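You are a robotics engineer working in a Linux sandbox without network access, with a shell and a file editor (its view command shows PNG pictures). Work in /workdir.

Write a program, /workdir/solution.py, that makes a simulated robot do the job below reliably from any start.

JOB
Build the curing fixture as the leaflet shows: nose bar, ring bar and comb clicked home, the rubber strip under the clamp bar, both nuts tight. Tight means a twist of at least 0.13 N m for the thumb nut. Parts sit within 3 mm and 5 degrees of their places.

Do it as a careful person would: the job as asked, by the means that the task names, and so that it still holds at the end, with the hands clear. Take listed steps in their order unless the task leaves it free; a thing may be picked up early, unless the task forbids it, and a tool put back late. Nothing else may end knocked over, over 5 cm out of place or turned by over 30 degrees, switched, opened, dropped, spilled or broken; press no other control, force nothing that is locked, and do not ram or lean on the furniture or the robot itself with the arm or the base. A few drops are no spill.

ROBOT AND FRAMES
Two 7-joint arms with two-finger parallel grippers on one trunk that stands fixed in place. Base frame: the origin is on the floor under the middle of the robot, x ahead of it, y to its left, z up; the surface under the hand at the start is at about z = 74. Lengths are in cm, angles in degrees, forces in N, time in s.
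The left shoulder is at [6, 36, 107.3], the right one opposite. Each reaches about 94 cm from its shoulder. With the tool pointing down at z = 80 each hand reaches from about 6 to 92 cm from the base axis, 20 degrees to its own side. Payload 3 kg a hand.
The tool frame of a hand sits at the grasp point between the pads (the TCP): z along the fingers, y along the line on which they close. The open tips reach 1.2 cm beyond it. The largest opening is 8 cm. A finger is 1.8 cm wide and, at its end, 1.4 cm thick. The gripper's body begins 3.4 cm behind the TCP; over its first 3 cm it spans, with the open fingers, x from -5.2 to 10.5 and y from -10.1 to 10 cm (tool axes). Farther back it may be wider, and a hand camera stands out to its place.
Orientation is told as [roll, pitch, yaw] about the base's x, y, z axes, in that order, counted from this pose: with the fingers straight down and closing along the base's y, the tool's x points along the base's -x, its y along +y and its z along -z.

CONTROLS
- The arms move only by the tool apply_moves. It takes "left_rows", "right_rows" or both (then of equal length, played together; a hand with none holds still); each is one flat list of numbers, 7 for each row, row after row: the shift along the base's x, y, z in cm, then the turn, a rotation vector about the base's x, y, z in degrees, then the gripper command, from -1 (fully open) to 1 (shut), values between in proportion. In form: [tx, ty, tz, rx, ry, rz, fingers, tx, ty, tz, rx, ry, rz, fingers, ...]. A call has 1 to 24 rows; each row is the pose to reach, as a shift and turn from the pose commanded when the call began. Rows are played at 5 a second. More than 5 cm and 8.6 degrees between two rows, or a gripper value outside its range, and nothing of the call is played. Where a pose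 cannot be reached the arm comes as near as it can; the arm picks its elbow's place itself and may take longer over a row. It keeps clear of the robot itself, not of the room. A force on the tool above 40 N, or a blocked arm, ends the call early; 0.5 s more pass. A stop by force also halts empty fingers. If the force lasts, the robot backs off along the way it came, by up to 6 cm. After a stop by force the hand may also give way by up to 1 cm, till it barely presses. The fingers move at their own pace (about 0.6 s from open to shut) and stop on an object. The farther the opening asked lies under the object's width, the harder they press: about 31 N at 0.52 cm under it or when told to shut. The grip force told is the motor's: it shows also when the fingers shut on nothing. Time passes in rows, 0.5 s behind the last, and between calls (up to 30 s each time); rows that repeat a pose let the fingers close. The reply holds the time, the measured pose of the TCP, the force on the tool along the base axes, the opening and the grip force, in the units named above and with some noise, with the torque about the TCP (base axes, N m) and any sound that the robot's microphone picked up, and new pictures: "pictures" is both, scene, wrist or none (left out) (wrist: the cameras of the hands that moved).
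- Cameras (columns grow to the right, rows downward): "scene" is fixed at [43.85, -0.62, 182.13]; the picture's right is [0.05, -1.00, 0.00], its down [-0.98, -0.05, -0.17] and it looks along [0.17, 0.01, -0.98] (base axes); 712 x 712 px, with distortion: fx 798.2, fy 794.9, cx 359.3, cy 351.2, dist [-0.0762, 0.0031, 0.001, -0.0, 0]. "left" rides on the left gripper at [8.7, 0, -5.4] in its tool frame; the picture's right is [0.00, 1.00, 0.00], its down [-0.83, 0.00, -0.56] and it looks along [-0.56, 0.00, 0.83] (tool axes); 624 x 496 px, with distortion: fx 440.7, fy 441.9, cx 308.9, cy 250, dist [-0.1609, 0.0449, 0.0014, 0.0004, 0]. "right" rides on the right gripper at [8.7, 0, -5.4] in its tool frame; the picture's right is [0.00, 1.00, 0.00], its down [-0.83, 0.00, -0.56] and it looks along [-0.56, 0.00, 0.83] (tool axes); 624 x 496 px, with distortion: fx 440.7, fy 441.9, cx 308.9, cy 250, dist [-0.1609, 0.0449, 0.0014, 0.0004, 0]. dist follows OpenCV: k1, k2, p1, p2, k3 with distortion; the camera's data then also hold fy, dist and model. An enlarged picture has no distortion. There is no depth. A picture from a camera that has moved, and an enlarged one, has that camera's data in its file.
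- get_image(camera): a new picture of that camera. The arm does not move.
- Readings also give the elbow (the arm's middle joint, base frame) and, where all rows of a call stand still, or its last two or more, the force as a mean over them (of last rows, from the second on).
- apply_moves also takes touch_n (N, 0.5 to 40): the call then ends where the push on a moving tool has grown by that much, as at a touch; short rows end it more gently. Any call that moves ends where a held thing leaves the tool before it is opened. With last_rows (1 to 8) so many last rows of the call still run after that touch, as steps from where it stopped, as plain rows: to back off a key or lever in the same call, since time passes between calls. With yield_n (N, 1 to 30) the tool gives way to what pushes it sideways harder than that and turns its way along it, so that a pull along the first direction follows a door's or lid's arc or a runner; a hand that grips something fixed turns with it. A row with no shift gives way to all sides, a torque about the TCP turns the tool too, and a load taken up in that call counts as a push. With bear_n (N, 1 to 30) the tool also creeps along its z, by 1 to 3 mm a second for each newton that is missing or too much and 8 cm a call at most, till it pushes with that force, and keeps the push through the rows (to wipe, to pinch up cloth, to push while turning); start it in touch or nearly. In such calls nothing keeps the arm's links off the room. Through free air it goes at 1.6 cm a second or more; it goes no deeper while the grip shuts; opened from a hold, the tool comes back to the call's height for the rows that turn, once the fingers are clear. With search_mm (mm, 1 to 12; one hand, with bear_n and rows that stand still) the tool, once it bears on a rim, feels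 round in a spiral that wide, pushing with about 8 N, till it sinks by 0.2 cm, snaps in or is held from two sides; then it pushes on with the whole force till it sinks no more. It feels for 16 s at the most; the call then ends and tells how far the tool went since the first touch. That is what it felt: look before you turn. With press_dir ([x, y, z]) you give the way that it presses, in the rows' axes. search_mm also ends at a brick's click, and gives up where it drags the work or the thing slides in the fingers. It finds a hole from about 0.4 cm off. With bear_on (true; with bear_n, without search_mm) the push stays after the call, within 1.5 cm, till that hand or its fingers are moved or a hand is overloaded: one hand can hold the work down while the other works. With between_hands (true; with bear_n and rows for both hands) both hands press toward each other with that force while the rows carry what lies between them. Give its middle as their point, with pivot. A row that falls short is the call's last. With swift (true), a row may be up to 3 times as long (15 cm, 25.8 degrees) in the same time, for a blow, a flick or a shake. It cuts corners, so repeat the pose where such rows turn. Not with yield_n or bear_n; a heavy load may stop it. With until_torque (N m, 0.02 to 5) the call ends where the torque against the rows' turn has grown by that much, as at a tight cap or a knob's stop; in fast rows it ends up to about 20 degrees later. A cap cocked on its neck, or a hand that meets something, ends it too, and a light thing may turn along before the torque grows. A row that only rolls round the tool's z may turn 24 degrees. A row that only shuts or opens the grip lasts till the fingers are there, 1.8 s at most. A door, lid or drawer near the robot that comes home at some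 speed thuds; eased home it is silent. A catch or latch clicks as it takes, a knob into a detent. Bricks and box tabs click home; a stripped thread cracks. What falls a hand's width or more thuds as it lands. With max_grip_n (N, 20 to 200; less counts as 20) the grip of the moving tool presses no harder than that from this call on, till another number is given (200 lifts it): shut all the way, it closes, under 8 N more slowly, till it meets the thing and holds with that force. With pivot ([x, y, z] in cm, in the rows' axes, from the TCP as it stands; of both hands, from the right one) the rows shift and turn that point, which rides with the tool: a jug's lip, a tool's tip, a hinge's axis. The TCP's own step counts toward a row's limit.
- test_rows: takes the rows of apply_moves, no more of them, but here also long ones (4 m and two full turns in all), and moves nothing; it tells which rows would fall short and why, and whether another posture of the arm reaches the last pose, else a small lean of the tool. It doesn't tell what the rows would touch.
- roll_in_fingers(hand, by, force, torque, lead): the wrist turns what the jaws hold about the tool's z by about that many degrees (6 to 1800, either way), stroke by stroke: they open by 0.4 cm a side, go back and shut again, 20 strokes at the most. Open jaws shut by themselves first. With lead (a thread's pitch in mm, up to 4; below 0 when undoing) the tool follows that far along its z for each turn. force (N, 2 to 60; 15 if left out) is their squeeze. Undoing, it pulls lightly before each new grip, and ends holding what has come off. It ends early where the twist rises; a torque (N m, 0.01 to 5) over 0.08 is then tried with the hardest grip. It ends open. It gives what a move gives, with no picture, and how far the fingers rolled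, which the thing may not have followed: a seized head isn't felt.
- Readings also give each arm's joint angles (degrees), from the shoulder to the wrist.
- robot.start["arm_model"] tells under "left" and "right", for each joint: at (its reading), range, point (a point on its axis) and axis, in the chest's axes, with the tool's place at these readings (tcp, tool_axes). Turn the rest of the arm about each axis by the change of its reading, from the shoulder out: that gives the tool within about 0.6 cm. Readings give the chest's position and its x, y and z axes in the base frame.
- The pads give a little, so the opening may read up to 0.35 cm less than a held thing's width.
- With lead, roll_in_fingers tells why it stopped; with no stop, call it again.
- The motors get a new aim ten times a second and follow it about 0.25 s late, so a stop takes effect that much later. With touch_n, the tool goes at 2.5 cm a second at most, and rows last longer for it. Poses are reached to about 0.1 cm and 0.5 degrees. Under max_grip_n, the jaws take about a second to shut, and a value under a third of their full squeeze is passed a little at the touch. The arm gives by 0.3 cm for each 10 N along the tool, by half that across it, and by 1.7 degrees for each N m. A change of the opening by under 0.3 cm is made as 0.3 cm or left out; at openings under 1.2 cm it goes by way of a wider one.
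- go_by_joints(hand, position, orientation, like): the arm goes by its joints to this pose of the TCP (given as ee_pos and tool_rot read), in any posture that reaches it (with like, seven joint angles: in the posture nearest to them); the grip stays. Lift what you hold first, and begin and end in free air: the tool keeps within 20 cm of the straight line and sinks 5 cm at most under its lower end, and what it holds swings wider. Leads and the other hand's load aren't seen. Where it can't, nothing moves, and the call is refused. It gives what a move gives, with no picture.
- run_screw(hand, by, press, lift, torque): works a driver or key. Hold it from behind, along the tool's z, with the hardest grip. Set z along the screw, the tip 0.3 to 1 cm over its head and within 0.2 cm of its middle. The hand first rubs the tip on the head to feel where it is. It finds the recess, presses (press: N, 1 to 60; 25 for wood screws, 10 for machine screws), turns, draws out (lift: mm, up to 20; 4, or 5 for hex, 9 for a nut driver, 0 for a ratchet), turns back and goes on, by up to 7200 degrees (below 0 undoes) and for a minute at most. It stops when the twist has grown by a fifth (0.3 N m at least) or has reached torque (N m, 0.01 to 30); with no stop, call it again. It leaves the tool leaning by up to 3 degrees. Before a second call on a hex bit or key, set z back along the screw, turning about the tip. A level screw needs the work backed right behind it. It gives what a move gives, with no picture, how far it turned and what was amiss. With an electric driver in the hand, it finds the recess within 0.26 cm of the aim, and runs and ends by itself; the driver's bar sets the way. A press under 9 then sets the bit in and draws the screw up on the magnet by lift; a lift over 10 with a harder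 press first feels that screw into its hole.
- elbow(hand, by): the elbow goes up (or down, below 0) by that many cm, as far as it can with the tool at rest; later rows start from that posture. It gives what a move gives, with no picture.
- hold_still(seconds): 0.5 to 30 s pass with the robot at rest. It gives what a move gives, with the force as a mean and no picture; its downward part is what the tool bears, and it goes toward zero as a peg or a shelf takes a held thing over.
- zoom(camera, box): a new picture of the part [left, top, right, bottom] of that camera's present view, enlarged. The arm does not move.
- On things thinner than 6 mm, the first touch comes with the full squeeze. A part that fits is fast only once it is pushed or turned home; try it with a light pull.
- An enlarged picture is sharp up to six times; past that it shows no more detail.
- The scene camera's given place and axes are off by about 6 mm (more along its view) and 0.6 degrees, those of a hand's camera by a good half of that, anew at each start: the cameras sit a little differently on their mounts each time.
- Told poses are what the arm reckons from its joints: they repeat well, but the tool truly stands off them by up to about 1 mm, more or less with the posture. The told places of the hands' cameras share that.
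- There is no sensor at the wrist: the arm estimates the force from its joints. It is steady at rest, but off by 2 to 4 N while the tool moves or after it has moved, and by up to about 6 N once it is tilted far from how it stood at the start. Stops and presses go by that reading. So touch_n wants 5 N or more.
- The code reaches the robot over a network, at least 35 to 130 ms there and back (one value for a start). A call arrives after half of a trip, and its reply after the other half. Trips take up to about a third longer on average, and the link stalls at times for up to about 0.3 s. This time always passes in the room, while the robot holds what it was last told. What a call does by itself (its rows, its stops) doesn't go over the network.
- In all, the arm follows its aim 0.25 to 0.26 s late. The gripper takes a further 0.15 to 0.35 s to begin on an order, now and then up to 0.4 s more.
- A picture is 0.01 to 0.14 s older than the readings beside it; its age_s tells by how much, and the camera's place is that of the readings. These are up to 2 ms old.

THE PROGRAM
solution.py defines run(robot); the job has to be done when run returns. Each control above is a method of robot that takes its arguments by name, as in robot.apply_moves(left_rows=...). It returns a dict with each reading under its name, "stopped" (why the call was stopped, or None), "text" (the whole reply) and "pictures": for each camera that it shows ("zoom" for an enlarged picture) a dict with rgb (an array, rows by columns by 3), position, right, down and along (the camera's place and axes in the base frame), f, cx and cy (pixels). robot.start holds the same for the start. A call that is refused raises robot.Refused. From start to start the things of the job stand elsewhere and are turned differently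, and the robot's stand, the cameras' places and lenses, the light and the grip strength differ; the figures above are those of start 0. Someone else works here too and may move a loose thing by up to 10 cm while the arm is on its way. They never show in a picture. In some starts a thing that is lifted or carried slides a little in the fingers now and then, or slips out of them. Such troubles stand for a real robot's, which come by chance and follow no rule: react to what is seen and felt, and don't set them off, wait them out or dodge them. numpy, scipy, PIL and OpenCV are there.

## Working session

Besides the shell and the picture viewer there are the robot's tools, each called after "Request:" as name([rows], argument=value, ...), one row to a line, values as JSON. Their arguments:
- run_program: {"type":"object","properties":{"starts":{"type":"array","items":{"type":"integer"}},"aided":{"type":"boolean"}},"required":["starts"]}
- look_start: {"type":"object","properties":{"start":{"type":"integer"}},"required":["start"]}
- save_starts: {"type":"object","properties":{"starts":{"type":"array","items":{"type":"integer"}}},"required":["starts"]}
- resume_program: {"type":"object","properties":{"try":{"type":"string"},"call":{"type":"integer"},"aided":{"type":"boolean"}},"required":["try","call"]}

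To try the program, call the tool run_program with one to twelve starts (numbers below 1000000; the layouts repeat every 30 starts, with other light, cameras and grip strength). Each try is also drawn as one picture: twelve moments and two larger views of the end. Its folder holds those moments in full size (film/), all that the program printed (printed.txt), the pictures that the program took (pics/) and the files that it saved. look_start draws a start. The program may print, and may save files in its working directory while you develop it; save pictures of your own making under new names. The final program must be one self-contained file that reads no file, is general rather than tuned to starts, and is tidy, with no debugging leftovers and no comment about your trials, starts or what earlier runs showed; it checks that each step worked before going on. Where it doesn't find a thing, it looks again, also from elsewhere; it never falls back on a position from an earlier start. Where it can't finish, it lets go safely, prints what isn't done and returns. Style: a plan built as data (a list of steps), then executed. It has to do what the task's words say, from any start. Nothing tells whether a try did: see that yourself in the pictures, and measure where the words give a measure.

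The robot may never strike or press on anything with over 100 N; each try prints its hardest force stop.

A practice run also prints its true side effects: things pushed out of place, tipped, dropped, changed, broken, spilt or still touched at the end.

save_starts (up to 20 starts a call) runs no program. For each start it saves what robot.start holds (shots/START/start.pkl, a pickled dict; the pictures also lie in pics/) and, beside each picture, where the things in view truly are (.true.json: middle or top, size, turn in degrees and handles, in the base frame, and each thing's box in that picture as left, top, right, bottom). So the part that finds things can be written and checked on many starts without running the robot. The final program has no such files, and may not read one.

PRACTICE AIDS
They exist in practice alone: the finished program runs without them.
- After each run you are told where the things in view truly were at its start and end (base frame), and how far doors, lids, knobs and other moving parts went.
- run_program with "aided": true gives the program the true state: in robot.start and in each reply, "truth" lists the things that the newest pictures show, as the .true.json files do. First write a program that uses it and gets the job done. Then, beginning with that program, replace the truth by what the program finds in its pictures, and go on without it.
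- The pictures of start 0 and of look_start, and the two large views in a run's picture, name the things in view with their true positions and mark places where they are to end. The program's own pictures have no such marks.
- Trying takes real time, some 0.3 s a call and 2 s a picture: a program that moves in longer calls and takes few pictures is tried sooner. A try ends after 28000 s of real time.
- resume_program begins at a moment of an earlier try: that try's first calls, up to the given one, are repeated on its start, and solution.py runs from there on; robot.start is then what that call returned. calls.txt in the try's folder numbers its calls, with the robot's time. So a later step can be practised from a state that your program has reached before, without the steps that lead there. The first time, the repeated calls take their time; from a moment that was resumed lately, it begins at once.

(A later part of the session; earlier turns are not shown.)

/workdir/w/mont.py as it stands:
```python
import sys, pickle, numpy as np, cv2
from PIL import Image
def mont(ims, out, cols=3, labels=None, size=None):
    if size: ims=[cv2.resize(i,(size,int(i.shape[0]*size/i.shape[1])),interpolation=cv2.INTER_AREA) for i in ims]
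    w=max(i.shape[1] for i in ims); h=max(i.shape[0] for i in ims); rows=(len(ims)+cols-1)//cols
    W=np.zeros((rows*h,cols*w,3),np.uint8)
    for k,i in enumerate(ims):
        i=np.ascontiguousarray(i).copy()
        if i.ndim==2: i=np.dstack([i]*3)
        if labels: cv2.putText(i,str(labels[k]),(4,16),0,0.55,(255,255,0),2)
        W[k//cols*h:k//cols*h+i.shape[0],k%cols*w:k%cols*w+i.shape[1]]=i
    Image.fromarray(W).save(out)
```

```bash
cd /workdir; cat src/g_handle.py
```

```text
# ---------------------------------------------------------------- handling loose things

WORK_SITE = np.array([47.0, 0.0])   # where both hands work at ease
LOOK_HEIGHT = 8.5                   # of the hand over its grip, for a close look
LEANS = (0, 15, -15, -28, -40)      # of the tool, toward its camera
RAKE_WAY = 6.0
FINGER_ROOM = 1.4                   # by which the fingers open wider than a thing


def grip_pose(thing, yaw=0, along=0.0, lean=0):
    """The tool's pose in the frame of the thing that it takes."""
    height = (0.25 if thing.roll else thing.kind.grip_height) - thing.size[2] / 2
    return shift(along, POCKET_Y * (thing.kind is PLATE), height) @ turn(z=yaw) @ leaning(lean)


def strain(hand, tool):
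    return abs(swivel(hand, tool)) / 60 + max(0.0, stretch(hand, tool) - 55) / 5


def fit_across(view, load, pose, reaches):
    """The pose of a held thing, corrected at its height only."""
    return fit_pose([view], load.shape, pose, [0.5, 0.1, 0, 0, 0, not load.round], reaches=reaches)


def fit_freely(view, load, pose):
    return fit_pose([view], load.shape, pose, [0.3, 0.03, 0.3, 0.5, 2, 0.3 * (not load.round)], reaches=(0.08, 0.05, 0.05))


def held_squarely(load):
    return load.sure and abs(load.pose[0, 3]) < 0.7 and load.pose[2, 2] < -0.999


class Handler(Workplace):
    """Picks things up, turns them over and puts them down."""

    site = shift(*WORK_SITE)    # where the plate is to stand

    def holder(self):
        return next((hand for hand in HANDS if self.arms.load[hand]), None)

    def best_pose(self, options, heights, points, headroom_needed=0.1):
        """Of the options, each (cost, hand, tool), the cheapest that is free and within reach."""
        for _, hand, tool in sorted(options, key=lambda option: option[0] + strain(*option[1:])):
            if comfortable(hand, tool) and all(headroom(heights, points, tool @ shift(z=-back)) > headroom_needed
                                               for back in (0, 3, LOOK_HEIGHT)):
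                return hand, tool
        return None, None

    def choose_grip(self, thing):
        yaws = range(0, 360, 20) if thing.round else (0, 180)
        places = (0,) if thing.kind is NUT else (0, -1.5, 1.5, -2.8, 2.8)
        options = [(10 * bool(along or lean) + abs(along) + abs(lean) / 6, hand,
                    thing.pose @ grip_pose(thing, yaw, along, lean))
                   for hand, yaw, along, lean in itertools.product(HANDS, yaws, places, LEANS)]
        return self.best_pose(options, self.bench.heights([thing]), outline(thing.width + FINGER_ROOM))

    def approach(self, hand, thing, tool, opening):
        """Has a close look at the thing and goes down to the tool's pose beside it; gives that in the thing's frame."""
        arms = self.arms
        if thing.round:
            thing.pose = shift(*thing.pose[:3, 3]) @ turn(z=heading(tool @ DOWN))
        grip = inverse(thing.pose) @ tool
        arms.asked[hand] = 8.0
        self.travel(hand, tool @ shift(z=-LOOK_HEIGHT))
        view = arms.look(hand, corners(thing.pose, thing.size / 2 + 1.6))
        self.sight(view, thing, 1.2)
        if thing.kind is COMB:
            rivals = [Thing(COMB, thing.pose, roll) for roll in COMB.rolls if roll != thing.roll]
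            rival = identify(view, [Thing(COMB, level(r.pose, r.resting_height), r.roll) for r in rivals])
            if rival and rival.score > thing.score:
                self.bench.note(rival)
                raise Trouble("the comb lies otherwise than it seemed from afar")
        thing.sure = False
        arms.asked[hand] = opening
        arms.move(hand, thing.pose @ grip @ shift(z=-3), step=1.5)
        arms.descend(hand, thing.pose @ grip)
        arms.settle(hand, thing.pose @ grip)
        return grip

    def pick(self, thing):
        """Takes the thing off the bench, or else draws it to where that can be done."""
        hand, tool = self.choose_grip(thing)
        if not hand:
            return self.rake(thing)
        self.take(hand, thing, self.approach(hand, thing, tool, thing.width + FINGER_ROOM))
        self.bench.remove(thing)
        self.arms.rise(hand, 2.5)

    def take(self, hand, thing, grip):
        """Shuts the fingers, which centre the thing, and notes how it sits between them."""
        arms = self.arms
        arms.grip(hand, thing.width)
        tool, view = arms.pose(hand), arms.look(hand)
        pose = at_height(tool @ inverse(grip), thing.pose[2, 3])
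        pose = fit_across(view, thing, pose, (0.25, 0.15, 0.08, 0.05))
        seen = fit_freely(view, thing, pose)
        load = arms.load[hand] = Thing(thing.kind, inverse(tool) @ pose, thing.roll, mounted=thing.mounted)
        load.sure = support([view], thing.shape, seen) > GOOD_FIT
        load.in_view = inverse(view.pose) @ pose, inverse(view.pose) @ seen
        if load.kind.striped and load.roll % 180 == 0:
            load.roll = 0 if stripe_contrast(view, load.size, seen) > 0.02 else 180

    def sight_load(self, hand, view):
        """Corrects the pose of the load from a view; raises where it has slid in the fingers."""
        load, tool = self.arms.load[hand], self.arms.pose(hand)
        pose, first_seen = (view.pose @ pose for pose in load.in_view)
        seen = fit_freely(view, load, search_pose(view, load.shape, first_seen, grid(x=(1.5, 0.04)), 0.03))
        slide = offset(first_seen, seen)
        load.sure = support([view], load.shape, seen) > GOOD_FIT and np.all(np.abs(slide[::2]) < (0.15, 0.2, 2.5))
        if not load.sure:
            raise Trouble(f"the {load.kind.name} has slid in the fingers")
        load.pose = inverse(tool) @ fit_across(view, load, pose, (0.08, 0.05))

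    def free_spot(self, hand, keep_free):
        """A pose of the tool that sets its load down in the open, where either hand can take it again."""
        arms = self.arms
        now, load = arms.aim[hand], arms.load[hand]
        room, from_tall = (field[::8, ::8] for field in self.bench.room())
        spots = GROUND[::8, ::8, :2]
        from_plate = np.linalg.norm(spots - keep_free, axis=2)
        cost = (np.linalg.norm(spots - now[:2, 3], axis=2) / 10 + np.linalg.norm(spots - WORK_SITE, axis=2) / 5
                + 2 * np.maximum(0, 18 - from_plate) + np.maximum(0, 16 - from_tall) + 3 * np.maximum(0, 7 - room))
        cost[(room < load.size[0] / 2 + 0.8) | (from_plate < 15)] = np.inf
        lean = np.degrees(np.arcsin(-now[2, 0])) if now[2, 2] < -0.7 else 0
        points = outline(arms.opening(hand) + FINGER_ROOM, load)
        options = []
        for index in zip(*np.unravel_index(np.argsort(cost, axis=None)[:40], cost.shape)):
            for swing in range(-90, 91, 30) if np.isfinite(cost[index]) else ():
                tool = shift(*spots[index]) @ turn(z=easy_yaw(hand, spots[index]) + swing) @ leaning(lean)
                options.append((cost[index], hand, shift(z=BENCH - carry(tool, points)[:, 2].min()) @ tool))
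        hand, tool = self.best_pose(options, self.bench.heights(), points, -0.05)
        if not hand:
            raise Trouble(f"there is no free spot for the {load.kind.name}")
        return tool

    def put_down(self, hand, tool):
        """Lowers the load toward this pose of the tool till it touches the bench, and lets go."""
        arms = self.arms
        self.travel(hand, shift(z=2.5) @ tool)
        arms.move(hand, shift(z=-0.15) @ tool, step=0.3, touch_n=8)
        thing = arms.release(hand, FINGER_ROOM)
        thing.pose, thing.sure = level(thing.pose, thing.resting_height), thing.sure and thing.pose[2, 2] > 0.99
        self.bench.note(thing)
        arms.rise(hand, 4)

    def put_aside(self, hand, keep_free=None):
        keep_free = self.plate().pose[:2, 3] if keep_free is None else keep_free
        self.put_down(hand, self.free_spot(hand, keep_free))

    def rake(self, thing):
        """Draws a thing that cannot be gripped where it lies into the open, with the finger tips."""
        arms = self.arms
        spread = 0.0 if thing.kind is NUT else 3.0
        room = np.minimum(self.bench.room([thing])[0], 12)
        options = []
        for side in range(0, 360, 30) if thing.round else (90, 270):
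            facing = at_height(thing.pose, BENCH + 0.2) @ turn(z=side)
            end = carry(facing, (RAKE_WAY, 0, 0))
            cost = np.linalg.norm(end[:2] - WORK_SITE) - room[cells(end)]
            behind = facing @ shift(x=-thing.size[1] / 2 - HALF_FINGER - 0.9)
            options += [(cost + abs(lean) / 10, hand, behind @ turn(z=yaw) @ leaning(lean))
                        for hand, yaw, lean in itertools.product(HANDS, (0, 180), LEANS)]
        hand, tool = self.best_pose(options, self.bench.heights(), outline(spread))
        if not hand:
            raise Trouble(f"the {thing.kind.name} lies out of reach")
        self.approach(hand, thing, tool, spread)
        way = unit((thing.pose[:3, 3] - carry(arms.aim[hand], (0, 0, TIPS))) * [1, 1, 0])
        arms.move(hand, shift(*way * (RAKE_WAY + 0.9)) @ arms.aim[hand], step=0.5, touch_n=12)
        arms.move(hand, shift(*-0.5 * way) @ arms.aim[hand])
        arms.rise(hand, 4)
        thing.pose = shift(*way * RAKE_WAY) @ thing.pose

    def roll_over(self, hand):
        """Turns the load a quarter about its length: the other hand takes its end, rolls, and gives it back."""
        arms, helper, side = self.arms, other(hand), SIDE[hand]
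        load = arms.load[hand]
        self.travel(hand, shift(47, self.plate().pose[1, 3] + 20 * side, 92.5) @ turn(z=-90 * side) @ DOWN)
        self.sight_load(hand, arms.look(hand))
        middle = carry(arms.pose(hand), load.pose[:3, 3])
        end = shift(*middle) @ shift(y=-side * (load.size[0] / 2 - 0.4)) @ turn(x=90 * side) @ DOWN
        arms.asked[helper] = load.size[2] + 1.9
        elbow_in = shift(56, -26 * side, 92) @ DOWN     # by way of this pose the helper's elbow does not swing out
        self.travel(helper, elbow_in, alone=False)
        self.travel(helper, end @ shift(z=-8), alone=False)
        try:
            arms.move(helper, end @ shift(z=-3))
            arms.descend(helper, end)
            arms.settle(helper, end)
            arms.grip(helper, load.size[2])
            part = arms.release(hand, 2.3)
            quarter = 90 if part.roll < 0 else -90
            rolled = end @ turn(z=quarter * np.sign(part.pose[:3, 0] @ end[:3, 2]))
            part.roll = int(wrap(part.roll + quarter))
            arms.load[helper] = Thing(part.kind, inverse(rolled) @ part.pose, part.roll, sure=False)
            arms.move(helper, rolled)
            view = arms.look(hand)
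            hiding = finger_solids(arms.pose(helper), arms.opening(helper))
            part.pose = fit_pose([view], part.shape, part.pose, [0.2, 0.2, 0.2, 1, 1, 1], hiding)
            part.pose = level(part.pose, part.pose[2, 3])
            grip = grip_pose(part, 0 if part.pose[:3, 0] @ arms.aim[hand][:3, 0] < 0 else 180)
            arms.settle(hand, part.pose @ grip)
            self.take(hand, part, grip)
            arms.load[helper] = None
        finally:
            if not arms.load[helper]:
                arms.set_fingers(helper, 3.5)
            arms.move(helper, arms.aim[helper] @ shift(z=-9), end @ shift(z=-9))
            self.travel(helper, elbow_in, alone=False)

    def fetch(self, kind):
        """Ends with one hand holding a part of this kind upright by its middle, and tells which."""
        for _ in range(12):
            hand = self.holder()
            load = hand and self.arms.load[hand]
            if not load:
                self.pick(self.locate(kind)[0])
            elif load.kind is not kind or not held_squarely(load):
                self.put_aside(hand)
            elif load.roll:
                self.roll_over(hand)
            else:
                return hand
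        raise Trouble(f"the {kind.name} cannot be got into a good grip")

    def choose_site(self):
        """Where the plate should stand, and the parts that lie in its way there."""
        plate, parts = self.bench.plate, self.bench.parts
        room, from_tall = self.bench.room(self.bench.things())
        spots = GROUND[..., :2]
        farther = np.max([np.linalg.norm(spots - shoulder(hand)[:2], axis=2) for hand in HANDS], axis=0)
        cost = (np.linalg.norm(spots - WORK_SITE, axis=2) / 4 + 3 * np.maximum(0, farther - 62)
                + 3 * np.maximum(0, 19 - from_tall) + 10 * np.maximum(0, 9.5 - room))
        gaps = [distance_to(footprint(*part.boxes()[0])) for part in parts]
        for gap in gaps:
            cost += 6 * (gap < 9.3) + np.maximum(0, 13 - gap) / 3
        best = np.unravel_index(cost.argmin(), cost.shape)
        site = shift(*spots[best], plate.resting_height)
        return site, [part for part, gap in zip(parts, gaps) if gap[best] < 9.3]

    def place_plate(self):
        """Stands the plate square before the robot, where both hands get at it from all sides."""
        for _ in range(16):
            hand = self.holder()
            load = hand and self.arms.load[hand]
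            if not load:
                for kind in KINDS:
                    self.locate(kind, kind.count)
                plate = self.plate()
                self.site, in_the_way = self.choose_site()
                if apart(plate.pose, self.site) < 3 and abs(wrap(heading(plate.pose), 180)) < 20:
                    return
                self.pick((in_the_way + [plate])[0])
            elif load.kind is PLATE:
                tools = [self.site @ turn(z=yaw) @ inverse(load.pose) for yaw in (0, 180)]
                self.put_down(hand, min(tools, key=lambda tool: strain(hand, tool)))
            else:
                self.put_aside(hand, self.site[:2, 3])
        raise Trouble("the plate cannot be brought to a free place")
```

```bash
cd /workdir; cat src/h_job.py; cat w/dev.py; cat w/build.sh; cat w/lib.py
```

```text
# ---------------------------------------------------------------- the job

CLICK_FORCE = 33.0      # the most that a part is pressed with
TIGHT_TORQUE = 0.24     # well over what the job asks, and under what the fingers can pass on
ATTEMPTS = 8


class Job(Handler):
    """The steps of the leaflet."""

    def over_seat(self, seat, foot, grip, hands=HANDS):
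        """The hand, and the tool's pose on the plate, for a part at this height over its seat."""
        plate = self.plate()
        if seat.kind is NUT:
            toward_middle = np.degrees(np.arctan2(seat.y, seat.x))
            yaws = [toward_middle + swing for swing in (0, -30, 30, -60, 60, -90, 90)]
        else:
            yaws = [0, 180]
        options = [(k / 4 * (seat.kind is NUT), hand, plate.pose @ seat.pose(foot) @ turn(z=yaw) @ grip)
                   for hand in hands for k, yaw in enumerate(yaws)]
        _, hand, tool = min(options, key=lambda option: option[0] + strain(*option[1:]))
        return hand, inverse(plate.pose) @ tool

    def mount(self, seat):
        """Lays a part onto its pins or studs, or into its pocket."""
        arms = self.arms
        hand = self.fetch(seat.kind)
        load = arms.load[hand]
        _, tool = self.over_seat(seat, seat.laid, inverse(load.pose), [hand])
        part, mouth = tool @ load.pose, seat.mouth - seat.laid
        self.travel(hand, self.plate().pose @ shift(z=mouth + 0.9) @ tool)
        for _ in range(2):
            view = arms.look(hand)
            self.sight_load(hand, view)
            goal = self.sight_plate(hand, view) @ part @ inverse(load.pose)
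            arms.settle(hand, shift(z=mouth + 0.25) @ goal)
        self.lower(hand, goal, mouth)
        arms.rise(hand, 0.025 * max(0, arms.push(hand)) + seat.drop)
        arms.release(hand, 0.38)
        arms.rise(hand, 3)
        self.inspect(hand, seat, seat.laid)
        self.bench.mounted.append((seat.kind.shape, seat.pose(seat.foot)))

    def lower(self, hand, goal, mouth):
        """Lets the load sink to the goal under a light push, feeling for the way in if it sits on the rim."""
        arms, searched = self.arms, False
        for _ in range(6):
            before = arms.pose(hand)[2, 3] - goal[2, 3]
            arms.play(hand, [arms.aim[hand]] * int(5 + 4 * before), bear_n=10)
            left = arms.pose(hand)[2, 3] - goal[2, 3]
            if left > min(0.25, mouth / 2) and before - left < 0.1 and not searched:
                arms.play(hand, [arms.aim[hand]] * 3, bear_n=10, search_mm=3)
                left, searched = arms.pose(hand)[2, 3] - goal[2, 3], True
            if left < min(0.25, mouth / 2):
                return
        raise Trouble(f"the {arms.load[hand].kind.name} does not go in")

    def inspect(self, hand, seat, foot):
        """Checks from above that a part sits at its seat; gives the height of its foot."""
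        arms = self.arms
        _, tool = self.over_seat(seat, foot, shift(z=6) @ DOWN, [hand])
        arms.asked[hand] = 8.0
        self.travel(hand, self.plate().pose @ tool)
        view = arms.look(hand)
        plate = self.sight_plate(hand, view)
        expected = plate @ seat.pose(foot)
        seen = fit_pose([view], seat.kind.shape, expected, [0.1, 0.1, 0.1, 0.5, 1, seat.kind is not NUT])
        miss = offset(expected, seen)
        if support([view], seat.kind.shape, seen) < GOOD_FIT or np.abs(miss[:3]).max() > 0.25:
            raise Trouble(f"the {seat.kind.name} does not sit at its place")

    def click(self, seat):
        """Presses this part home, and the earlier ones again where a catch was heard to let go."""
        due = CLICK_SEATS[:CLICK_SEATS.index(seat) + 1]
        for each in due[min(self.arms.latched, len(due) - 1):] + due:
            if self.arms.latched < len(due):
                self.press(each)
        if self.arms.latched < len(due):
            raise Trouble(f"the {seat.kind.name} has not clicked")

    def press(self, seat):
        """Presses on a part with the shut fingers, harder by degrees, till it is heard to snap in."""
        arms = self.arms
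        hand, tool = self.over_seat(seat, seat.foot, shift(z=seat.kind.size[2] / 2) @ leaning(0))
        self.travel(hand, self.plate().pose @ shift(z=4) @ tool)
        top = self.sight_plate(hand, arms.look(hand)) @ tool
        arms.asked[hand], latched = 0.0, arms.latched
        arms.move(hand, shift(z=1.2) @ top, step=0.7)
        arms.move(hand, shift(z=-0.5) @ top, step=0.3)
        for _ in range(14):
            if arms.latched > latched or arms.push(hand) > CLICK_FORCE:
                break
            arms.rise(hand, -0.12)
        arms.rise(hand, 4)

    def nut_height(self, hand, seat):
        """Looks at a nut on its stud; gives the plate's pose and the height of the nut's foot."""
        view = self.arms.look(hand)
        plate = self.sight_plate(hand, view)
        pose = search_pose(view, NUT.shape, plate @ seat.pose((seat.foot + seat.laid) / 2), grid(z=(0.4, 0.04)), 0.05)
        pose = fit_pose([view], NUT.shape, pose, [0.01, 0.01, 0.3, 0.1, 0.1, 0], reaches=(0.08, 0.05))
        if support([view], NUT.shape, pose) < GOOD_FIT:
            raise Trouble("the thumb nut is not on its stud")
        return plate, (inverse(plate) @ pose)[2, 3] - NUT.size[2] / 2

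    def run_down(self, seat):
        """Spins a nut down its stud till it nearly bears on the clamp bar."""
        arms = self.arms
        for _ in range(6):
            grip = grip_pose(Thing(NUT, np.eye(4)))
            hand, tool = self.over_seat(seat, seat.foot, grip)
            arms.asked[hand] = 8.0
            self.travel(hand, self.plate().pose @ shift(z=4) @ tool)
            plate, foot = self.nut_height(hand, seat)
            if foot < seat.foot + 0.04:
                return
            tool = plate @ shift(z=foot - seat.foot) @ tool
            arms.asked[hand] = NUT.size[1] + 0.9
            arms.move(hand, shift(z=2) @ tool, step=0.7)
            arms.descend(hand, tool)
            arms.settle(hand, tool)
            turns = min((foot - seat.foot) / THREAD_PITCH, 5)
            reply = arms.call("roll_in_fingers", hand=hand, by=360 * turns, force=15, torque=0.1, lead=10 * THREAD_PITCH)
            arms.aim[hand], arms.asked[hand] = arms.pose(hand), arms.opening(hand)
            arms.rise(hand, 3)
            if foot - reply["fingers rolled"] / 360 * THREAD_PITCH < seat.foot + (0.1 if reply["stopped"] else 0.02):
                return
        raise Trouble("the thumb nut does not run down")

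    def tighten(self, seat):
        """One hand holds the plate down by the nose bar while the other twists the nut."""
        arms, plate = self.arms, self.plate()
        nut = seat.pose(seat.foot)
        rest = shift(-0.7 * seat.x, NOSE_SEAT.y, NOSE_SEAT.foot + NOSE_BAR.size[2])
        yaw = np.degrees(np.arctan2(*(rest - nut)[1::-1, 3]))
        grip = nut @ grip_pose(Thing(NUT, np.eye(4)), yaw)
        press = rest @ turn(z=yaw + 180) @ leaning(30)
        hand = "left" if (plate.pose @ (nut - rest))[1, 3] > 0 else "right"
        helper = other(hand)
        arms.asked[hand], arms.asked[helper] = 8.0, 0.0
        self.travel(hand, plate.pose @ shift(z=4) @ grip)
        self.travel(helper, plate.pose @ shift(z=4) @ press, alone=False)
        try:
            pose, _ = self.nut_height(hand, seat)
            arms.move(helper, pose @ shift(z=0.3) @ press, step=1.0)
            arms.play(helper, [arms.aim[helper]] * 6, bear_n=12, bear_on=True, press_dir=[0, 0, -1])
            pose, _ = self.nut_height(hand, seat)
            arms.asked[hand] = NUT.size[1] + 0.9
            arms.move(hand, pose @ shift(z=2) @ grip, step=0.7)
            arms.descend(hand, pose @ grip)
            self.twist(hand, pose @ grip @ turn(z=-20))
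        finally:
            arms.set_fingers(hand, NUT.size[1] + 0.9)
            arms.rise(hand, 5)
            arms.rise(helper, 5)
            self.park(helper)

    def twist(self, hand, start):
        """Stroke by stroke, till the twist has reached its mark in three strokes of four."""
        arms, stops = self.arms, []
        for _ in range(24):
            arms.settle(hand, start)
            arms.grip(hand, NUT.size[1])
            reply = arms.play(hand, [start @ turn(z=angle) for angle in range(2, 42, 2)], until_torque=TIGHT_TORQUE)
            if difference(start, arms.pose(hand))[1] > 4:       # a stop before that comes from the grip itself
                stops.append(bool(reply["stopped"]))
                if stops[-1] and sum(stops[-4:]) >= 3:
                    return
            arms.set_fingers(hand, NUT.size[1] + 0.9)
        raise Trouble("the thumb nut does not get tight")

    def clear_hands(self):
        for hand in HANDS:
            self.park(hand)

    def recover(self):
        """Lets go of what is not meant to be held, lifts the hands and doubts the plate's place."""
        arms = self.arms
        for hand in HANDS:
            if arms.load[hand] and arms.opening(hand) < 0.4:
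                lost = arms.release(hand, 0.6)
                lost.pose, lost.sure = level(lost.pose, lost.resting_height), False
                self.bench.note(lost)
            if not arms.load[hand] and arms.asked[hand] < arms.opening(hand) - 0.3:
                arms.set_fingers(hand, arms.opening(hand) + 0.6)
            arms.aim[hand] = arms.pose(hand)
            if arms.aim[hand][2, 3] < BENCH + 10:
                arms.rise(hand, 5)
        for hand in sorted(HANDS, key=lambda hand: arms.aim[hand][2, 2], reverse=True):
            self.park(hand)
        if self.bench.plate:
            self.bench.plate.sure = False

    def carry_out(self, action, arguments):
        """Tries a step till it has worked; gives the last trouble if it has not."""
        trouble = None
        for _ in range(ATTEMPTS):
            try:
                if trouble:
                    self.recover()
                action(self, *arguments)
                return None
            except (Trouble, self.arms.robot.Refused) as error:
                trouble = error
                print(f"  {trouble}")
        return trouble

    def leave_safely(self):
        self.recover()
        while hand := self.holder():
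            self.put_down(hand, self.free_spot(hand, self.site[:2, 3]))
        self.clear_hands()


PLAN = [
    ("find the plate and the parts", Job.survey),
    ("stand the plate where both hands reach it", Job.place_plate),
    ("check the left camera against the plate", Job.calibrate, "left"),
    ("check the right camera against the plate", Job.calibrate, "right"),
    ("lay the nose bar on its pins", Job.mount, NOSE_SEAT),
    ("click the nose bar home", Job.click, NOSE_SEAT),
    ("lay the ring bar on its pins", Job.mount, RING_SEAT),
    ("click the ring bar home", Job.click, RING_SEAT),
    ("stand the comb in its pocket", Job.mount, COMB_SEAT),
    ("click the comb home", Job.click, COMB_SEAT),
    ("lay the rubber strip over the studs", Job.mount, STRIP_SEAT),
    ("lay the clamp bar on the strip", Job.mount, CLAMP_SEAT),
    ("set the first nut on its stud", Job.mount, NUT_SEATS[0]),
    ("run the first nut down", Job.run_down, NUT_SEATS[0]),
    ("set the second nut on its stud", Job.mount, NUT_SEATS[1]),
    ("run the second nut down", Job.run_down, NUT_SEATS[1]),
    ("tighten the first nut", Job.tighten, NUT_SEATS[0]),
    ("tighten the second nut", Job.tighten, NUT_SEATS[1]),
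    ("try the first nut again", Job.tighten, NUT_SEATS[0]),
    ("take the hands clear", Job.clear_hands),
]


def run(robot):
    job = Job(robot)
    for number, (name, action, *arguments) in enumerate(PLAN):
        print(name)
        trouble = job.carry_out(action, arguments)
        if trouble:
            job.carry_out(Job.leave_safely, ())
            print(f"Stopped: {trouble}. Not done: " + "; ".join(step[0] for step in PLAN[number:]))
            return
    print("The fixture is built.")

# ---- development only
import pickle, time as _time, traceback
np.set_printoptions(precision=2, suppress=True, linewidth=190)
def six(p): return np.r_[p[:3,3],rotation_vector(p)]
def xyh(p): return f"({p[0,3]:.2f},{p[1,3]:.2f},{p[2,3]:.2f} h{heading(p):.1f})"
def overlay(v,items,scale=1.0,within=0.045):
    im=cv2.resize(v.rgb,None,fx=scale,fy=scale,interpolation=cv2.INTER_CUBIC)
    for s,pose,bl in items:
        m=match_edges(v,s,pose,within,bl)
        if m:
            u=v.project(carry(pose,m.points)); ok=m.found&(np.abs(m.misses(pose))<np.maximum(within,1/m.scale))
            for a,o in zip(u,ok): cv2.circle(im,tuple(int(round(((k+.5)*scale-.5)*16)) for k in a),14,(0,255,255) if o else (255,0,0),-1,cv2.LINE_AA,4)
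    return im
_odd={}; _n=[0]; _J=[None]; _calls=[0]
def save(tag,v,items):
    _n[0]+=1; cv2.imwrite(f'o{_n[0]:03d}_{tag}.jpg',overlay(v,items)[...,::-1]); return f'o{_n[0]:03d}'
_log=open('log.txt','w'); _print=print
def log(*a): _print(f"  [{_J[0].arms.reading['time']:.0f}s #{_calls[0]}]",*a,file=_log,flush=True)
def print(*a):
    _print(*a,file=_log,flush=True)
    if str(a[0]).startswith((' ','Stopped','The fix')): _print(f"[{_J[0].arms.reading['time']:.0f}s #{_calls[0]}]",*a)
def wrapm(cls,name,after=None,before=None):
    f=getattr(cls,name)
    def g(self,*a,**k):
        c=before(self,*a,**k) if before else None
        r=None
        try:
            r=f(self,*a,**k); return r
        finally:
            if after: after(self,r,c,*a,**k)
    g.__name__=name; setattr(cls,name,g)
def _init(self,r,c,robot): _J[0]=self
wrapm(Workplace,'__init__',_init)
def _call(self,r,c,control,**k):
    _calls[0]+=1
    if r and 'leant' in r['text']: print(' LEANT',[l for l in r['text'].split('\n') if 'leant' in l])
    if r and 'left_elbow' in r:
        for h in HANDS:
            q=r[h+'_joint angles']
            if (abs(r[h+'_elbow'][1])>42 or max(abs(q[0]),abs(q[2]))>75 or abs(q[4])>140) and _odd.get(h)!=round(q[0]/5): _odd[h]=round(q[0]/5); log('POSTURE',h,q,r[h+'_elbow'],r[h+'_ee_pos'])
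    if r and 'until_torque' not in k and (r.get('stopped') or r.get('heard') or 'bear_n' in k or control=='roll_in_fingers'):
        h=k.get('hand') or ('left' if 'left_rows' in k else 'right')
        log(control,h,{a:b for a,b in k.items() if not a.endswith('rows')},'pos',r.get(h+'_ee_pos'),'F',r.get(h+'_force'),'w',r.get(h+'_width'),r.get('fingers rolled') or '',r.get('heard') or '',(r.get('stopped') or '')[:90])
wrapm(Arms,'call',_call)
_sc=[None]; _stripe=stripe_contrast; _ff=fit_freely
def fit_freely(view,load,pose):
    r=_ff(view,load,pose); _sc[0]=round(float(_stripe(view,load.size,r)),3); return r
def _sight(self,r,c,view,thing,span,blockers=()):
    log('sight',thing.kind.name,thing.roll,f'{thing.score:.2f}',xyh(thing.pose),'moved',offset(c,thing.pose)[[0,1,5]],save(thing.kind.name.split()[0],view,[(thing.shape,thing.pose,blockers)]))
wrapm(Workplace,'sight',_sight,lambda s,view,thing,*a:thing.pose.copy())
def _note(self,r,c,thing): log('note',thing.kind.name,thing.roll,f'{thing.score:.2f}',xyh(thing.pose),thing.sure)
wrapm(Bench,'note',_note)
def _take(self,r,c,hand,thing,grip):
    l=self.arms.load[hand]
    if l: log('take',hand,l.kind.name,'w',self.arms.opening(hand),'pose',six(DOWN@l.pose),'seen-pose',offset(*l.in_view),l.sure,'roll',l.roll,'stripes',_sc[0])
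wrapm(Handler,'take',_take)
def _sl(self,r,c,hand,view):
    l=self.arms.load[hand]; fs=view.pose@l.in_view[1]; seen=fit_freely(view,l,search_pose(view,l.shape,fs,grid(x=(1.5,.04)),.03))
    log('load',l.kind.name,'slide',offset(fs,seen),f'{support([view],l.shape,seen):.2f}','corr',offset(c,l.pose)[[0,1,5]],save('load',view,[(l.shape,seen,())]))
wrapm(Handler,'sight_load',_sl,lambda s,hand,view:s.arms.load[hand].pose.copy())
wrapm(Workplace,'calibrate',lambda s,r,c,hand:log('mount',hand,six(s.arms.mount[hand]),xyh(s.bench.plate.pose)))
wrapm(Handler,'choose_grip',lambda s,r,c,thing:log('grip',thing.kind.name,r and r[0],r and r[0] and (six(inverse(thing.pose)@r[1]@DOWN),round(swivel(*r)),round(stretch(*r),1))))
wrapm(Handler,'choose_site',lambda s,r,c:r and log('site',xyh(r[0]),[p.kind.name for p in r[1]]))
wrapm(Handler,'put_down',None,lambda s,hand,tool:log('put_down',hand,s.arms.load[hand].kind.name,xyh(tool)))
wrapm(Job,'lower',lambda s,r,c,hand,goal,mouth:log('lowered to',offset(goal,s.arms.pose(hand))),lambda s,hand,goal,mouth:log('lower',hand,xyh(goal),'mouth',round(mouth,2)))
wrapm(Arms,'play',lambda s,r,c,hand,poses,**k:'until_torque' in k and log('stroke',round(difference(poses[0],s.pose(hand))[1]+2,1),bool(r and r['stopped']),s.opening(hand)))
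wrapm(Job,'nut_height',lambda s,r,c,hand,seat:log('nut foot',r and round(r[1],3)))
def _dump(self,r,c,action,arguments):
    b=self.bench
    pickle.dump(dict(seen=np.packbits(b.seen),bare=np.packbits(b.bare),own=b.own_tint,things=[(t.kind.name,t.pose,t.roll,t.sure) for t in b.things()],mount=self.arms.mount,asked=self.arms.asked,calls=_calls[0]),open(f'state{_calls[0]:04d}.pkl','wb'))
    log('step ended',r or '')
wrapm(Job,'carry_out',_dump)
PLAN=[(n,getattr(Job,a.__name__),*r) for n,a,*r in PLAN]
#!/bin/bash
# usage: build.sh [extra files]
cd /workdir; cat src/*.py "$@" > solution.py; python3 -m py_compile solution.py && wc -l solution.py
import sys,pickle,json,glob,os,time; sys.path.insert(0,'/workdir/w')
_src=''.join(open(f).read() for f in sorted(glob.glob('/workdir/src/*.py')))
exec(compile(_src,'src','exec'))
np.set_printoptions(precision=2,suppress=True,linewidth=170)
from mont import mont
KN={'fixture plate':PLATE,'rubber strip':STRIP,'clamp bar':CLAMP_BAR,'slotted nose bar':NOSE_BAR,'brass ring bar':RING_BAR,'cord comb':COMB,'thumb nut':NUT}
def layout(n):
    T=[]
    for f in sorted(glob.glob(f'/workdir/shots/{n}/pics/*.true.json')):
        for t in json.load(open(f))['things']:
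            if not any(u['name']==t['name'] and u['centre']==t['centre'] for u in T): T.append(t)
    return T
def load_pic(f):
    d=json.load(open(f[:-4]+'.json')); d['rgb']=cv2.imread(f)[...,::-1].copy(); return d

def load_bench(f):
    d=pickle.load(open(f,'rb')); b=Bench(); n=MAP_SIZE[0]*MAP_SIZE[1]
    b.seen=np.unpackbits(d['seen'])[:n].reshape(MAP_SIZE).astype(bool); b.bare=np.unpackbits(d['bare'])[:n].reshape(MAP_SIZE).astype(bool); b.own_tint=d['own']
    K={k.name:k for k in KINDS}
    for name,pose,roll,sure in d['things']:
        t=Thing(K[name],pose,roll,sure=sure,mounted=b.mounted if name=='plate' else [])
        if name=='plate': b.plate=t
        else: b.parts.append(t)
    return b,d
def draw_bench(b,marks=()):
    h=b.heights()-BENCH; im=np.zeros(MAP_SIZE+(3,),np.uint8); im[b.seen]=(90,90,90); im[b.bare]=(60,130,60)
    im[h>.1]=(im[h>.1]*.5+np.c_[np.clip(h[h>.1]*20+60,0,127),np.clip(h[h>.1]*4,0,127),h[h>.1]*0]).astype(np.uint8)
    for p in marks: im[footprint(p,PLATE.size/np.float64(2))&~footprint(p,np.array(PLATE.size)/2-.4)]=255
    return im[::-1,::-1].copy()
```

```bash
cd /workdir; cut -c1-220 runs/022_start3/log.txt | grep -v stroke | head -150
```

```text
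find the plate and the parts
  [4s #4] note rubber strip 0 0.94 (43.73,7.72,74.40 h61.8) True
  [4s #5] note ring bar 0 1.00 (50.43,-2.51,74.45 h13.1) True
  [4s #6] note thumb nut 0 0.89 (59.33,-10.69,74.70 h90.0) True
  [4s #7] note clamp bar 0 1.00 (63.31,16.32,74.40 h80.2) True
  [12s #13] note plate 0 0.86 (65.40,-0.80,76.70 h103.2) True
  [20s #17] note comb 90 0.96 (42.19,-10.08,74.55 h133.1) True
  [24s #20] note nose bar 0 0.97 (55.39,-29.57,74.45 h104.7) True
  [24s #21] note thumb nut 0 0.91 (56.58,-15.88,74.70 h90.0) True
  [32s #25] step ended 
stand the plate where both hands reach it
  [32s #25] site (52.40,2.20,76.70 h0.0) ['ring bar']
  [32s #25] grip ring bar right (array([ 0.  ,  0.  ,  1.25, -0.  , -0.  ,  0.  ]), -69, np.float64(48.1))
  [35s #27] sight ring bar 0 1.00 (50.90,-2.50,74.45 h12.7) moved [ 0.47 -0.09 -0.35] o001
  [40s #32] take right ring bar w 1.07 pose [-0.02 -0.2  -1.28 -0.    0.   -0.04] seen-pose [ 0.02 -0.   -0.02  0.07 -0.13 -0.06] True roll 0 stripes 0.145
  [42s #33] put_down right ring bar (38.00,15.60,75.73 h-76.8)
  [48s #35] apply_moves right {'touch_n': 8} pos [38.07, 15.62, 75.72] F [0.6, 3.5, 0.9] w 1.07   stopped in row 9 (right hand): the force on the tool changed by as much as was asked; the 
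  [50s #36] note ring bar 0 0.00 (38.27,15.65,74.45 h103.2) True
  [51s #37] site (51.80,1.20,76.70 h0.0) []
  [51s #37] grip plate left (array([  0.  ,  -1.4 ,   1.35,   0.  ,  -0.  , 180.  ]), -1, np.float64(62.7))
  [60s #40] sight plate 0 0.88 (65.48,-0.63,76.70 h103.2) moved [ 0.15 -0.11  0.02] o002
  [67s #47] take left plate w 1.66 pose [   0.08   -1.49   -1.33    0.      0.   -179.98] seen-pose [ 0.03  0.    0.   -0.09 -0.96 -0.02] True roll 0 stripes 0.001
  [68s #48] put_down left plate (51.72,2.69,78.03 h180.0)
  [77s #53] note plate 0 0.00 (51.87,1.17,76.70 h179.9) True
  [78s #54] site (51.80,1.20,76.70 h0.0) []
  [78s #54] step ended 
check the left camera against the plate
  [94s #63] mount left [ 0.05  0.02  0.46 -0.09  0.05 -0.37] (51.97,1.28,76.70 h-179.8)
  [94s #63] step ended 
check the right camera against the plate
  [121s #74] mount right [ 0.14 -0.07 -0.12  0.34 -0.07 -0.65] (52.05,1.14,76.70 h179.9)
  [121s #74] step ended 
lay the nose bar on its pins
  [121s #74] grip nose bar right (array([ 0.,  0.,  1.,  0., -0.,  0.]), 52, np.float64(42.5))
  [128s #76] sight nose bar 0 1.00 (55.10,-29.44,74.45 h105.3) moved [0.19 0.25 0.61] o003
  [135s #82] take right nose bar w 1.92 pose [ 0.02  0.02 -1.01  0.    0.    0.08] seen-pose [-0.03 -0.    0.07  0.   -0.35  0.02] True roll 0 stripes 0.079
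  [142s #87] load nose bar slide [-0.01  0.   -0.03 -0.    0.29 -0.05] 0.98 corr [ 0.04 -0.1  -0.07] o004
  [142s #87] sight plate 0 0.96 (52.04,1.15,76.70 h-180.0) moved [ 0.   -0.    0.14] o005
  [143s #89] load nose bar slide [-0.01  0.   -0.01 -0.02  0.21 -0.03] 0.98 corr [0.01 0.02 0.04] o006
  [143s #89] sight plate 0 0.99 (52.07,1.16,76.70 h180.0) moved [-0.06 -0.02 -0.04] o007
  [145s #92] lower right (51.95,-3.60,78.34 h179.9) mouth 0.53
  [148s #93] apply_moves right {'bear_n': 10} pos [51.97, -3.59, 78.33] F [-1.5, 0.0, 10.6] w 1.92   
  [148s #93] lowered to [-0.02  0.01  0.01 -0.13 -0.13 -0.27]
  [153s #98] sight plate 0 0.87 (52.06,1.16,76.70 h180.0) moved [-0.03 -0.02  0.01] o008
  [153s #98] step ended 
click the nose bar home
  [155s #100] sight plate 0 0.84 (52.06,1.16,76.70 h-179.9) moved [-0.01 -0.01  0.18] o009
  [163s #108] apply_moves right {} pos [52.12, -3.61, 78.92] F [-6.6, -3.3, 28.9] w 0.0  snap 
  [164s #109] step ended 
lay the ring bar on its pins
  [164s #109] grip ring bar right (array([ 0.  ,  0.  ,  1.25, -0.  , -0.  ,  0.  ]), 0, np.float64(53.2))
  [170s #112] sight ring bar 0 1.00 (38.03,15.35,74.45 h103.0) moved [-0.23  0.3  -0.19] o010
  [177s #119] take right ring bar w 1.07 pose [ 0.09 -0.03 -1.26  0.   -0.   -0.06] seen-pose [ 0.01 -0.   -0.   -0.01 -0.19  0.  ] True roll 0 stripes 0.099
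  [184s #124] load ring bar slide [-0.07 -0.01  0.06 -0.02  0.42 -0.06] 0.93 corr [ 0.01 -0.05 -0.06] o011
  [184s #124] sight plate 0 0.98 (52.02,1.16,76.70 h-179.9) moved [ 0.02 -0.    0.06] o012
  [186s #128] load ring bar slide [-0.07 -0.01  0.06 -0.01  0.41 -0.05] 0.93 corr [0.05 0.02 0.08] o013
  [186s #128] sight plate 0 0.97 (52.09,1.20,76.70 h-179.9) moved [-0.05 -0.03 -0.03] o014
  [189s #131] lower right (51.94,-0.33,78.59 h-179.8) mouth 0.53
  [191s #132] apply_moves right {'bear_n': 10} pos [51.99, -0.3, 78.56] F [-1.1, -3.1, 10.1] w 1.07   
  [191s #132] lowered to [-0.05  0.03  0.03 -0.31 -0.05 -0.21]
  [196s #137] sight plate 0 0.88 (52.01,1.19,76.70 h179.9) moved [ 0.07  0.02 -0.25] o015
  [196s #137] step ended 
click the ring bar home
  [198s #139] sight plate 0 0.92 (52.01,1.21,76.70 h179.9) moved [-0.01 -0.03  0.01] o016
  [206s #147] apply_moves right {} pos [52.06, -0.33, 78.91] F [-7.1, -5.8, 27.5] w 0.0  snap 
  [207s #148] step ended 
stand the comb in its pocket
  [207s #148] grip comb left (array([  0. ,   0. ,   0.9,   0. ,  -0. , 180. ]), 50, np.float64(51.0))
  [216s #151] sight comb 90 0.84 (41.90,-9.94,74.55 h133.9) moved [0.31 0.12 0.83] o017
  [223s #158] take left comb w 1.7 pose [  -0.04   -0.07   -0.91    0.     -0.   -179.88] seen-pose [-0.03  0.   -0.01 -0.05  0.41  0.04] True roll 90 stripes 0.005
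  [229s #162] load comb slide [-0.   -0.   -0.   -0.05  0.11 -0.02] 0.94 corr [-0.01  0.04 -0.04] o018
  [250s #177] take left comb w 1.04 pose [  -0.03    0.01   -1.14    0.      0.   -179.69] seen-pose [ 0.05  0.    0.07 -0.03  0.51 -0.02] True roll 0 stripes 0.108
  [265s #184] load comb slide [ 0.07  0.01  0.05 -0.05 -0.28 -0.  ] 0.73 corr [ 0.   -0.04 -0.06] o019
  [265s #184] sight plate 0 0.99 (51.92,1.35,76.70 h-179.8) moved [ 0.08 -0.14  0.28] o020
  [268s #188] load comb slide [-0.    0.01  0.   -0.01  0.11 -0.03] 0.70 corr [ 0.02  0.   -0.15] o021
  [268s #188] sight plate 0 0.99 (51.93,1.34,76.70 h-179.8) moved [ 0.02  0.   -0.02] o022
  [271s #191] lower left (52.00,2.70,78.93 h-179.8) mouth 0.42
  [273s #192] apply_moves left {'bear_n': 10} pos [52.02, 2.66, 79.15] F [-1.4, -0.2, 8.7] w 1.04   
  [274s #193] apply_moves left {'bear_n': 10} pos [52.02, 2.66, 79.14] F [-2.0, 0.3, 10.7] w 1.04   
  [284s #194] apply_moves left {'bear_n': 10, 'search_mm': 3} pos [51.02, 3.0, 78.77] F [0.3, -0.2, 3.4] w 1.04   stopped in row 3 (left hand): it sank and bears again, or is held from two sides; the comm
  [284s #194] lowered to [0.98 0.31 0.16 0.11 0.19 0.18]
  [289s #200] sight plate 0 0.96 (51.29,1.55,76.70 h-180.0) moved [ 0.66 -0.22 -0.25] o023
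  [289s #200] step ended 
click the comb home
  [291s #202] sight plate 0 0.90 (51.28,1.57,76.70 h-180.0) moved [ 0.02 -0.03 -0.01] o024
  [297s #207] apply_moves left {} pos [51.35, 2.91, 79.82] F [-6.6, 4.2, 21.5] w 0.0  snap 
  [298s #208] step ended 
lay the rubber strip over the studs
  [298s #208] grip rubber strip None None
  [301s #210] sight rubber strip 0 0.99 (43.87,7.84,74.40 h62.2) moved [ 0.18 -0.06  0.4 ] o025
  [306s #214] apply_moves left {'touch_n': 12} pos [42.9, 8.33, 75.48] F [2.3, 0.7, 0.5] w 3.0   stopped in row 5 (left hand): the force on the tool passed its limit at 40 N (the readings
  [312s #220] note rubber strip 0 0.75 (44.46,7.63,74.40 h62.8) True
  [312s #220] grip rubber strip None None
  [316s #222] sight rubber strip 0 0.99 (44.38,7.58,74.40 h62.7) moved [-0.08  0.05 -0.04] o026
  [322s #226] apply_moves left {'touch_n': 12} pos [42.97, 8.23, 75.4] F [0.4, -0.7, 1.3] w 2.96   stopped in row 4 (left hand): the force on the tool changed by as much as was asked; the c
  [328s #232] note rubber strip 0 0.74 (44.88,7.45,74.40 h62.8) True
  [328s #232] grip rubber strip None None
  [332s #234] sight rubber strip 0 0.99 (44.80,7.41,74.40 h62.8) moved [-0.07  0.05 -0.01] o027
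  [340s #240] apply_moves left {'touch_n': 12} pos [43.9, 7.84, 75.45] F [-0.1, -2.3, 1.8] w 3.03   stopped in row 5 (left hand): the force on the tool changed by as much as was asked; the c
  [364s #258] note rubber strip 0 0.93 (45.85,6.93,74.40 h62.8) True
  [364s #258] grip rubber strip None None
  [369s #260] sight rubber strip 0 0.99 (45.79,6.86,74.40 h62.8) moved [-0.1   0.02  0.02] o028
  [375s #264] apply_moves left {'touch_n': 12} pos [44.67, 7.5, 75.42] F [-0.9, -0.6, 1.6] w 3.03   stopped in row 5 (left hand): the force on the tool changed by as much as was asked; the c
  the rubber strip is nowhere to be seen
  [440s #308] note plate 0 0.85 (51.72,1.36,76.70 h178.7) True
  the rubber strip is nowhere to be seen
  [499s #346] note plate 0 0.83 (51.72,1.36,76.70 h178.6) True
  the rubber strip is nowhere to be seen
  [560s #384] note plate 0 0.84 (51.71,1.37,76.70 h178.7) True
  the rubber strip is nowhere to be seen
  [624s #422] note plate 0 0.83 (51.66,1.36,76.70 h178.6) True
  the rubber strip is nowhere to be seen
  [686s #460] note plate 0 0.83 (51.67,1.35,76.70 h178.6) True
  the rubber strip is nowhere to be seen
  [747s #499] note plate 0 0.84 (51.69,1.36,76.70 h178.6) True
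  the rubber strip is nowhere to be seen
  [812s #537] note plate 0 0.84 (51.71,1.38,76.70 h178.7) True
  the rubber strip is nowhere to be seen
  [865s #572] step ended the rubber strip is nowhere to be seen
  [868s #573] step ended 
Stopped: the rubber strip is nowhere to be seen. Not done: lay the rubber strip over the studs; lay the clamp bar on the strip; set the first nut on its stud; run the first nut down; set the second nut on its stud; run t
```

```bash
cd /workdir; ls runs/022_start3 | grep -v '^o[0-9]' | grep -v state; cat runs/022_start3/printed.txt | tail -40 | cut -c1-300
```

```text
calls.txt
film
film.png
log.txt
pics
printed.txt
solution.py
[434s #304]   the rubber strip is nowhere to be seen
[492s #342]   the rubber strip is nowhere to be seen
[554s #380]   the rubber strip is nowhere to be seen
[617s #418]   the rubber strip is nowhere to be seen
[679s #456]   the rubber strip is nowhere to be seen
[740s #495]   the rubber strip is nowhere to be seen
[806s #533]   the rubber strip is nowhere to be seen
[865s #572]   the rubber strip is nowhere to be seen
[868s #573] Stopped: the rubber strip is nowhere to be seen. Not done: lay the rubber strip over the studs; lay the clamp bar on the strip; set the first nut on its stud; run the first nut down; set the second nut on its stud; run the second nut down; tighten the first nut; tighten the second nut; t
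```

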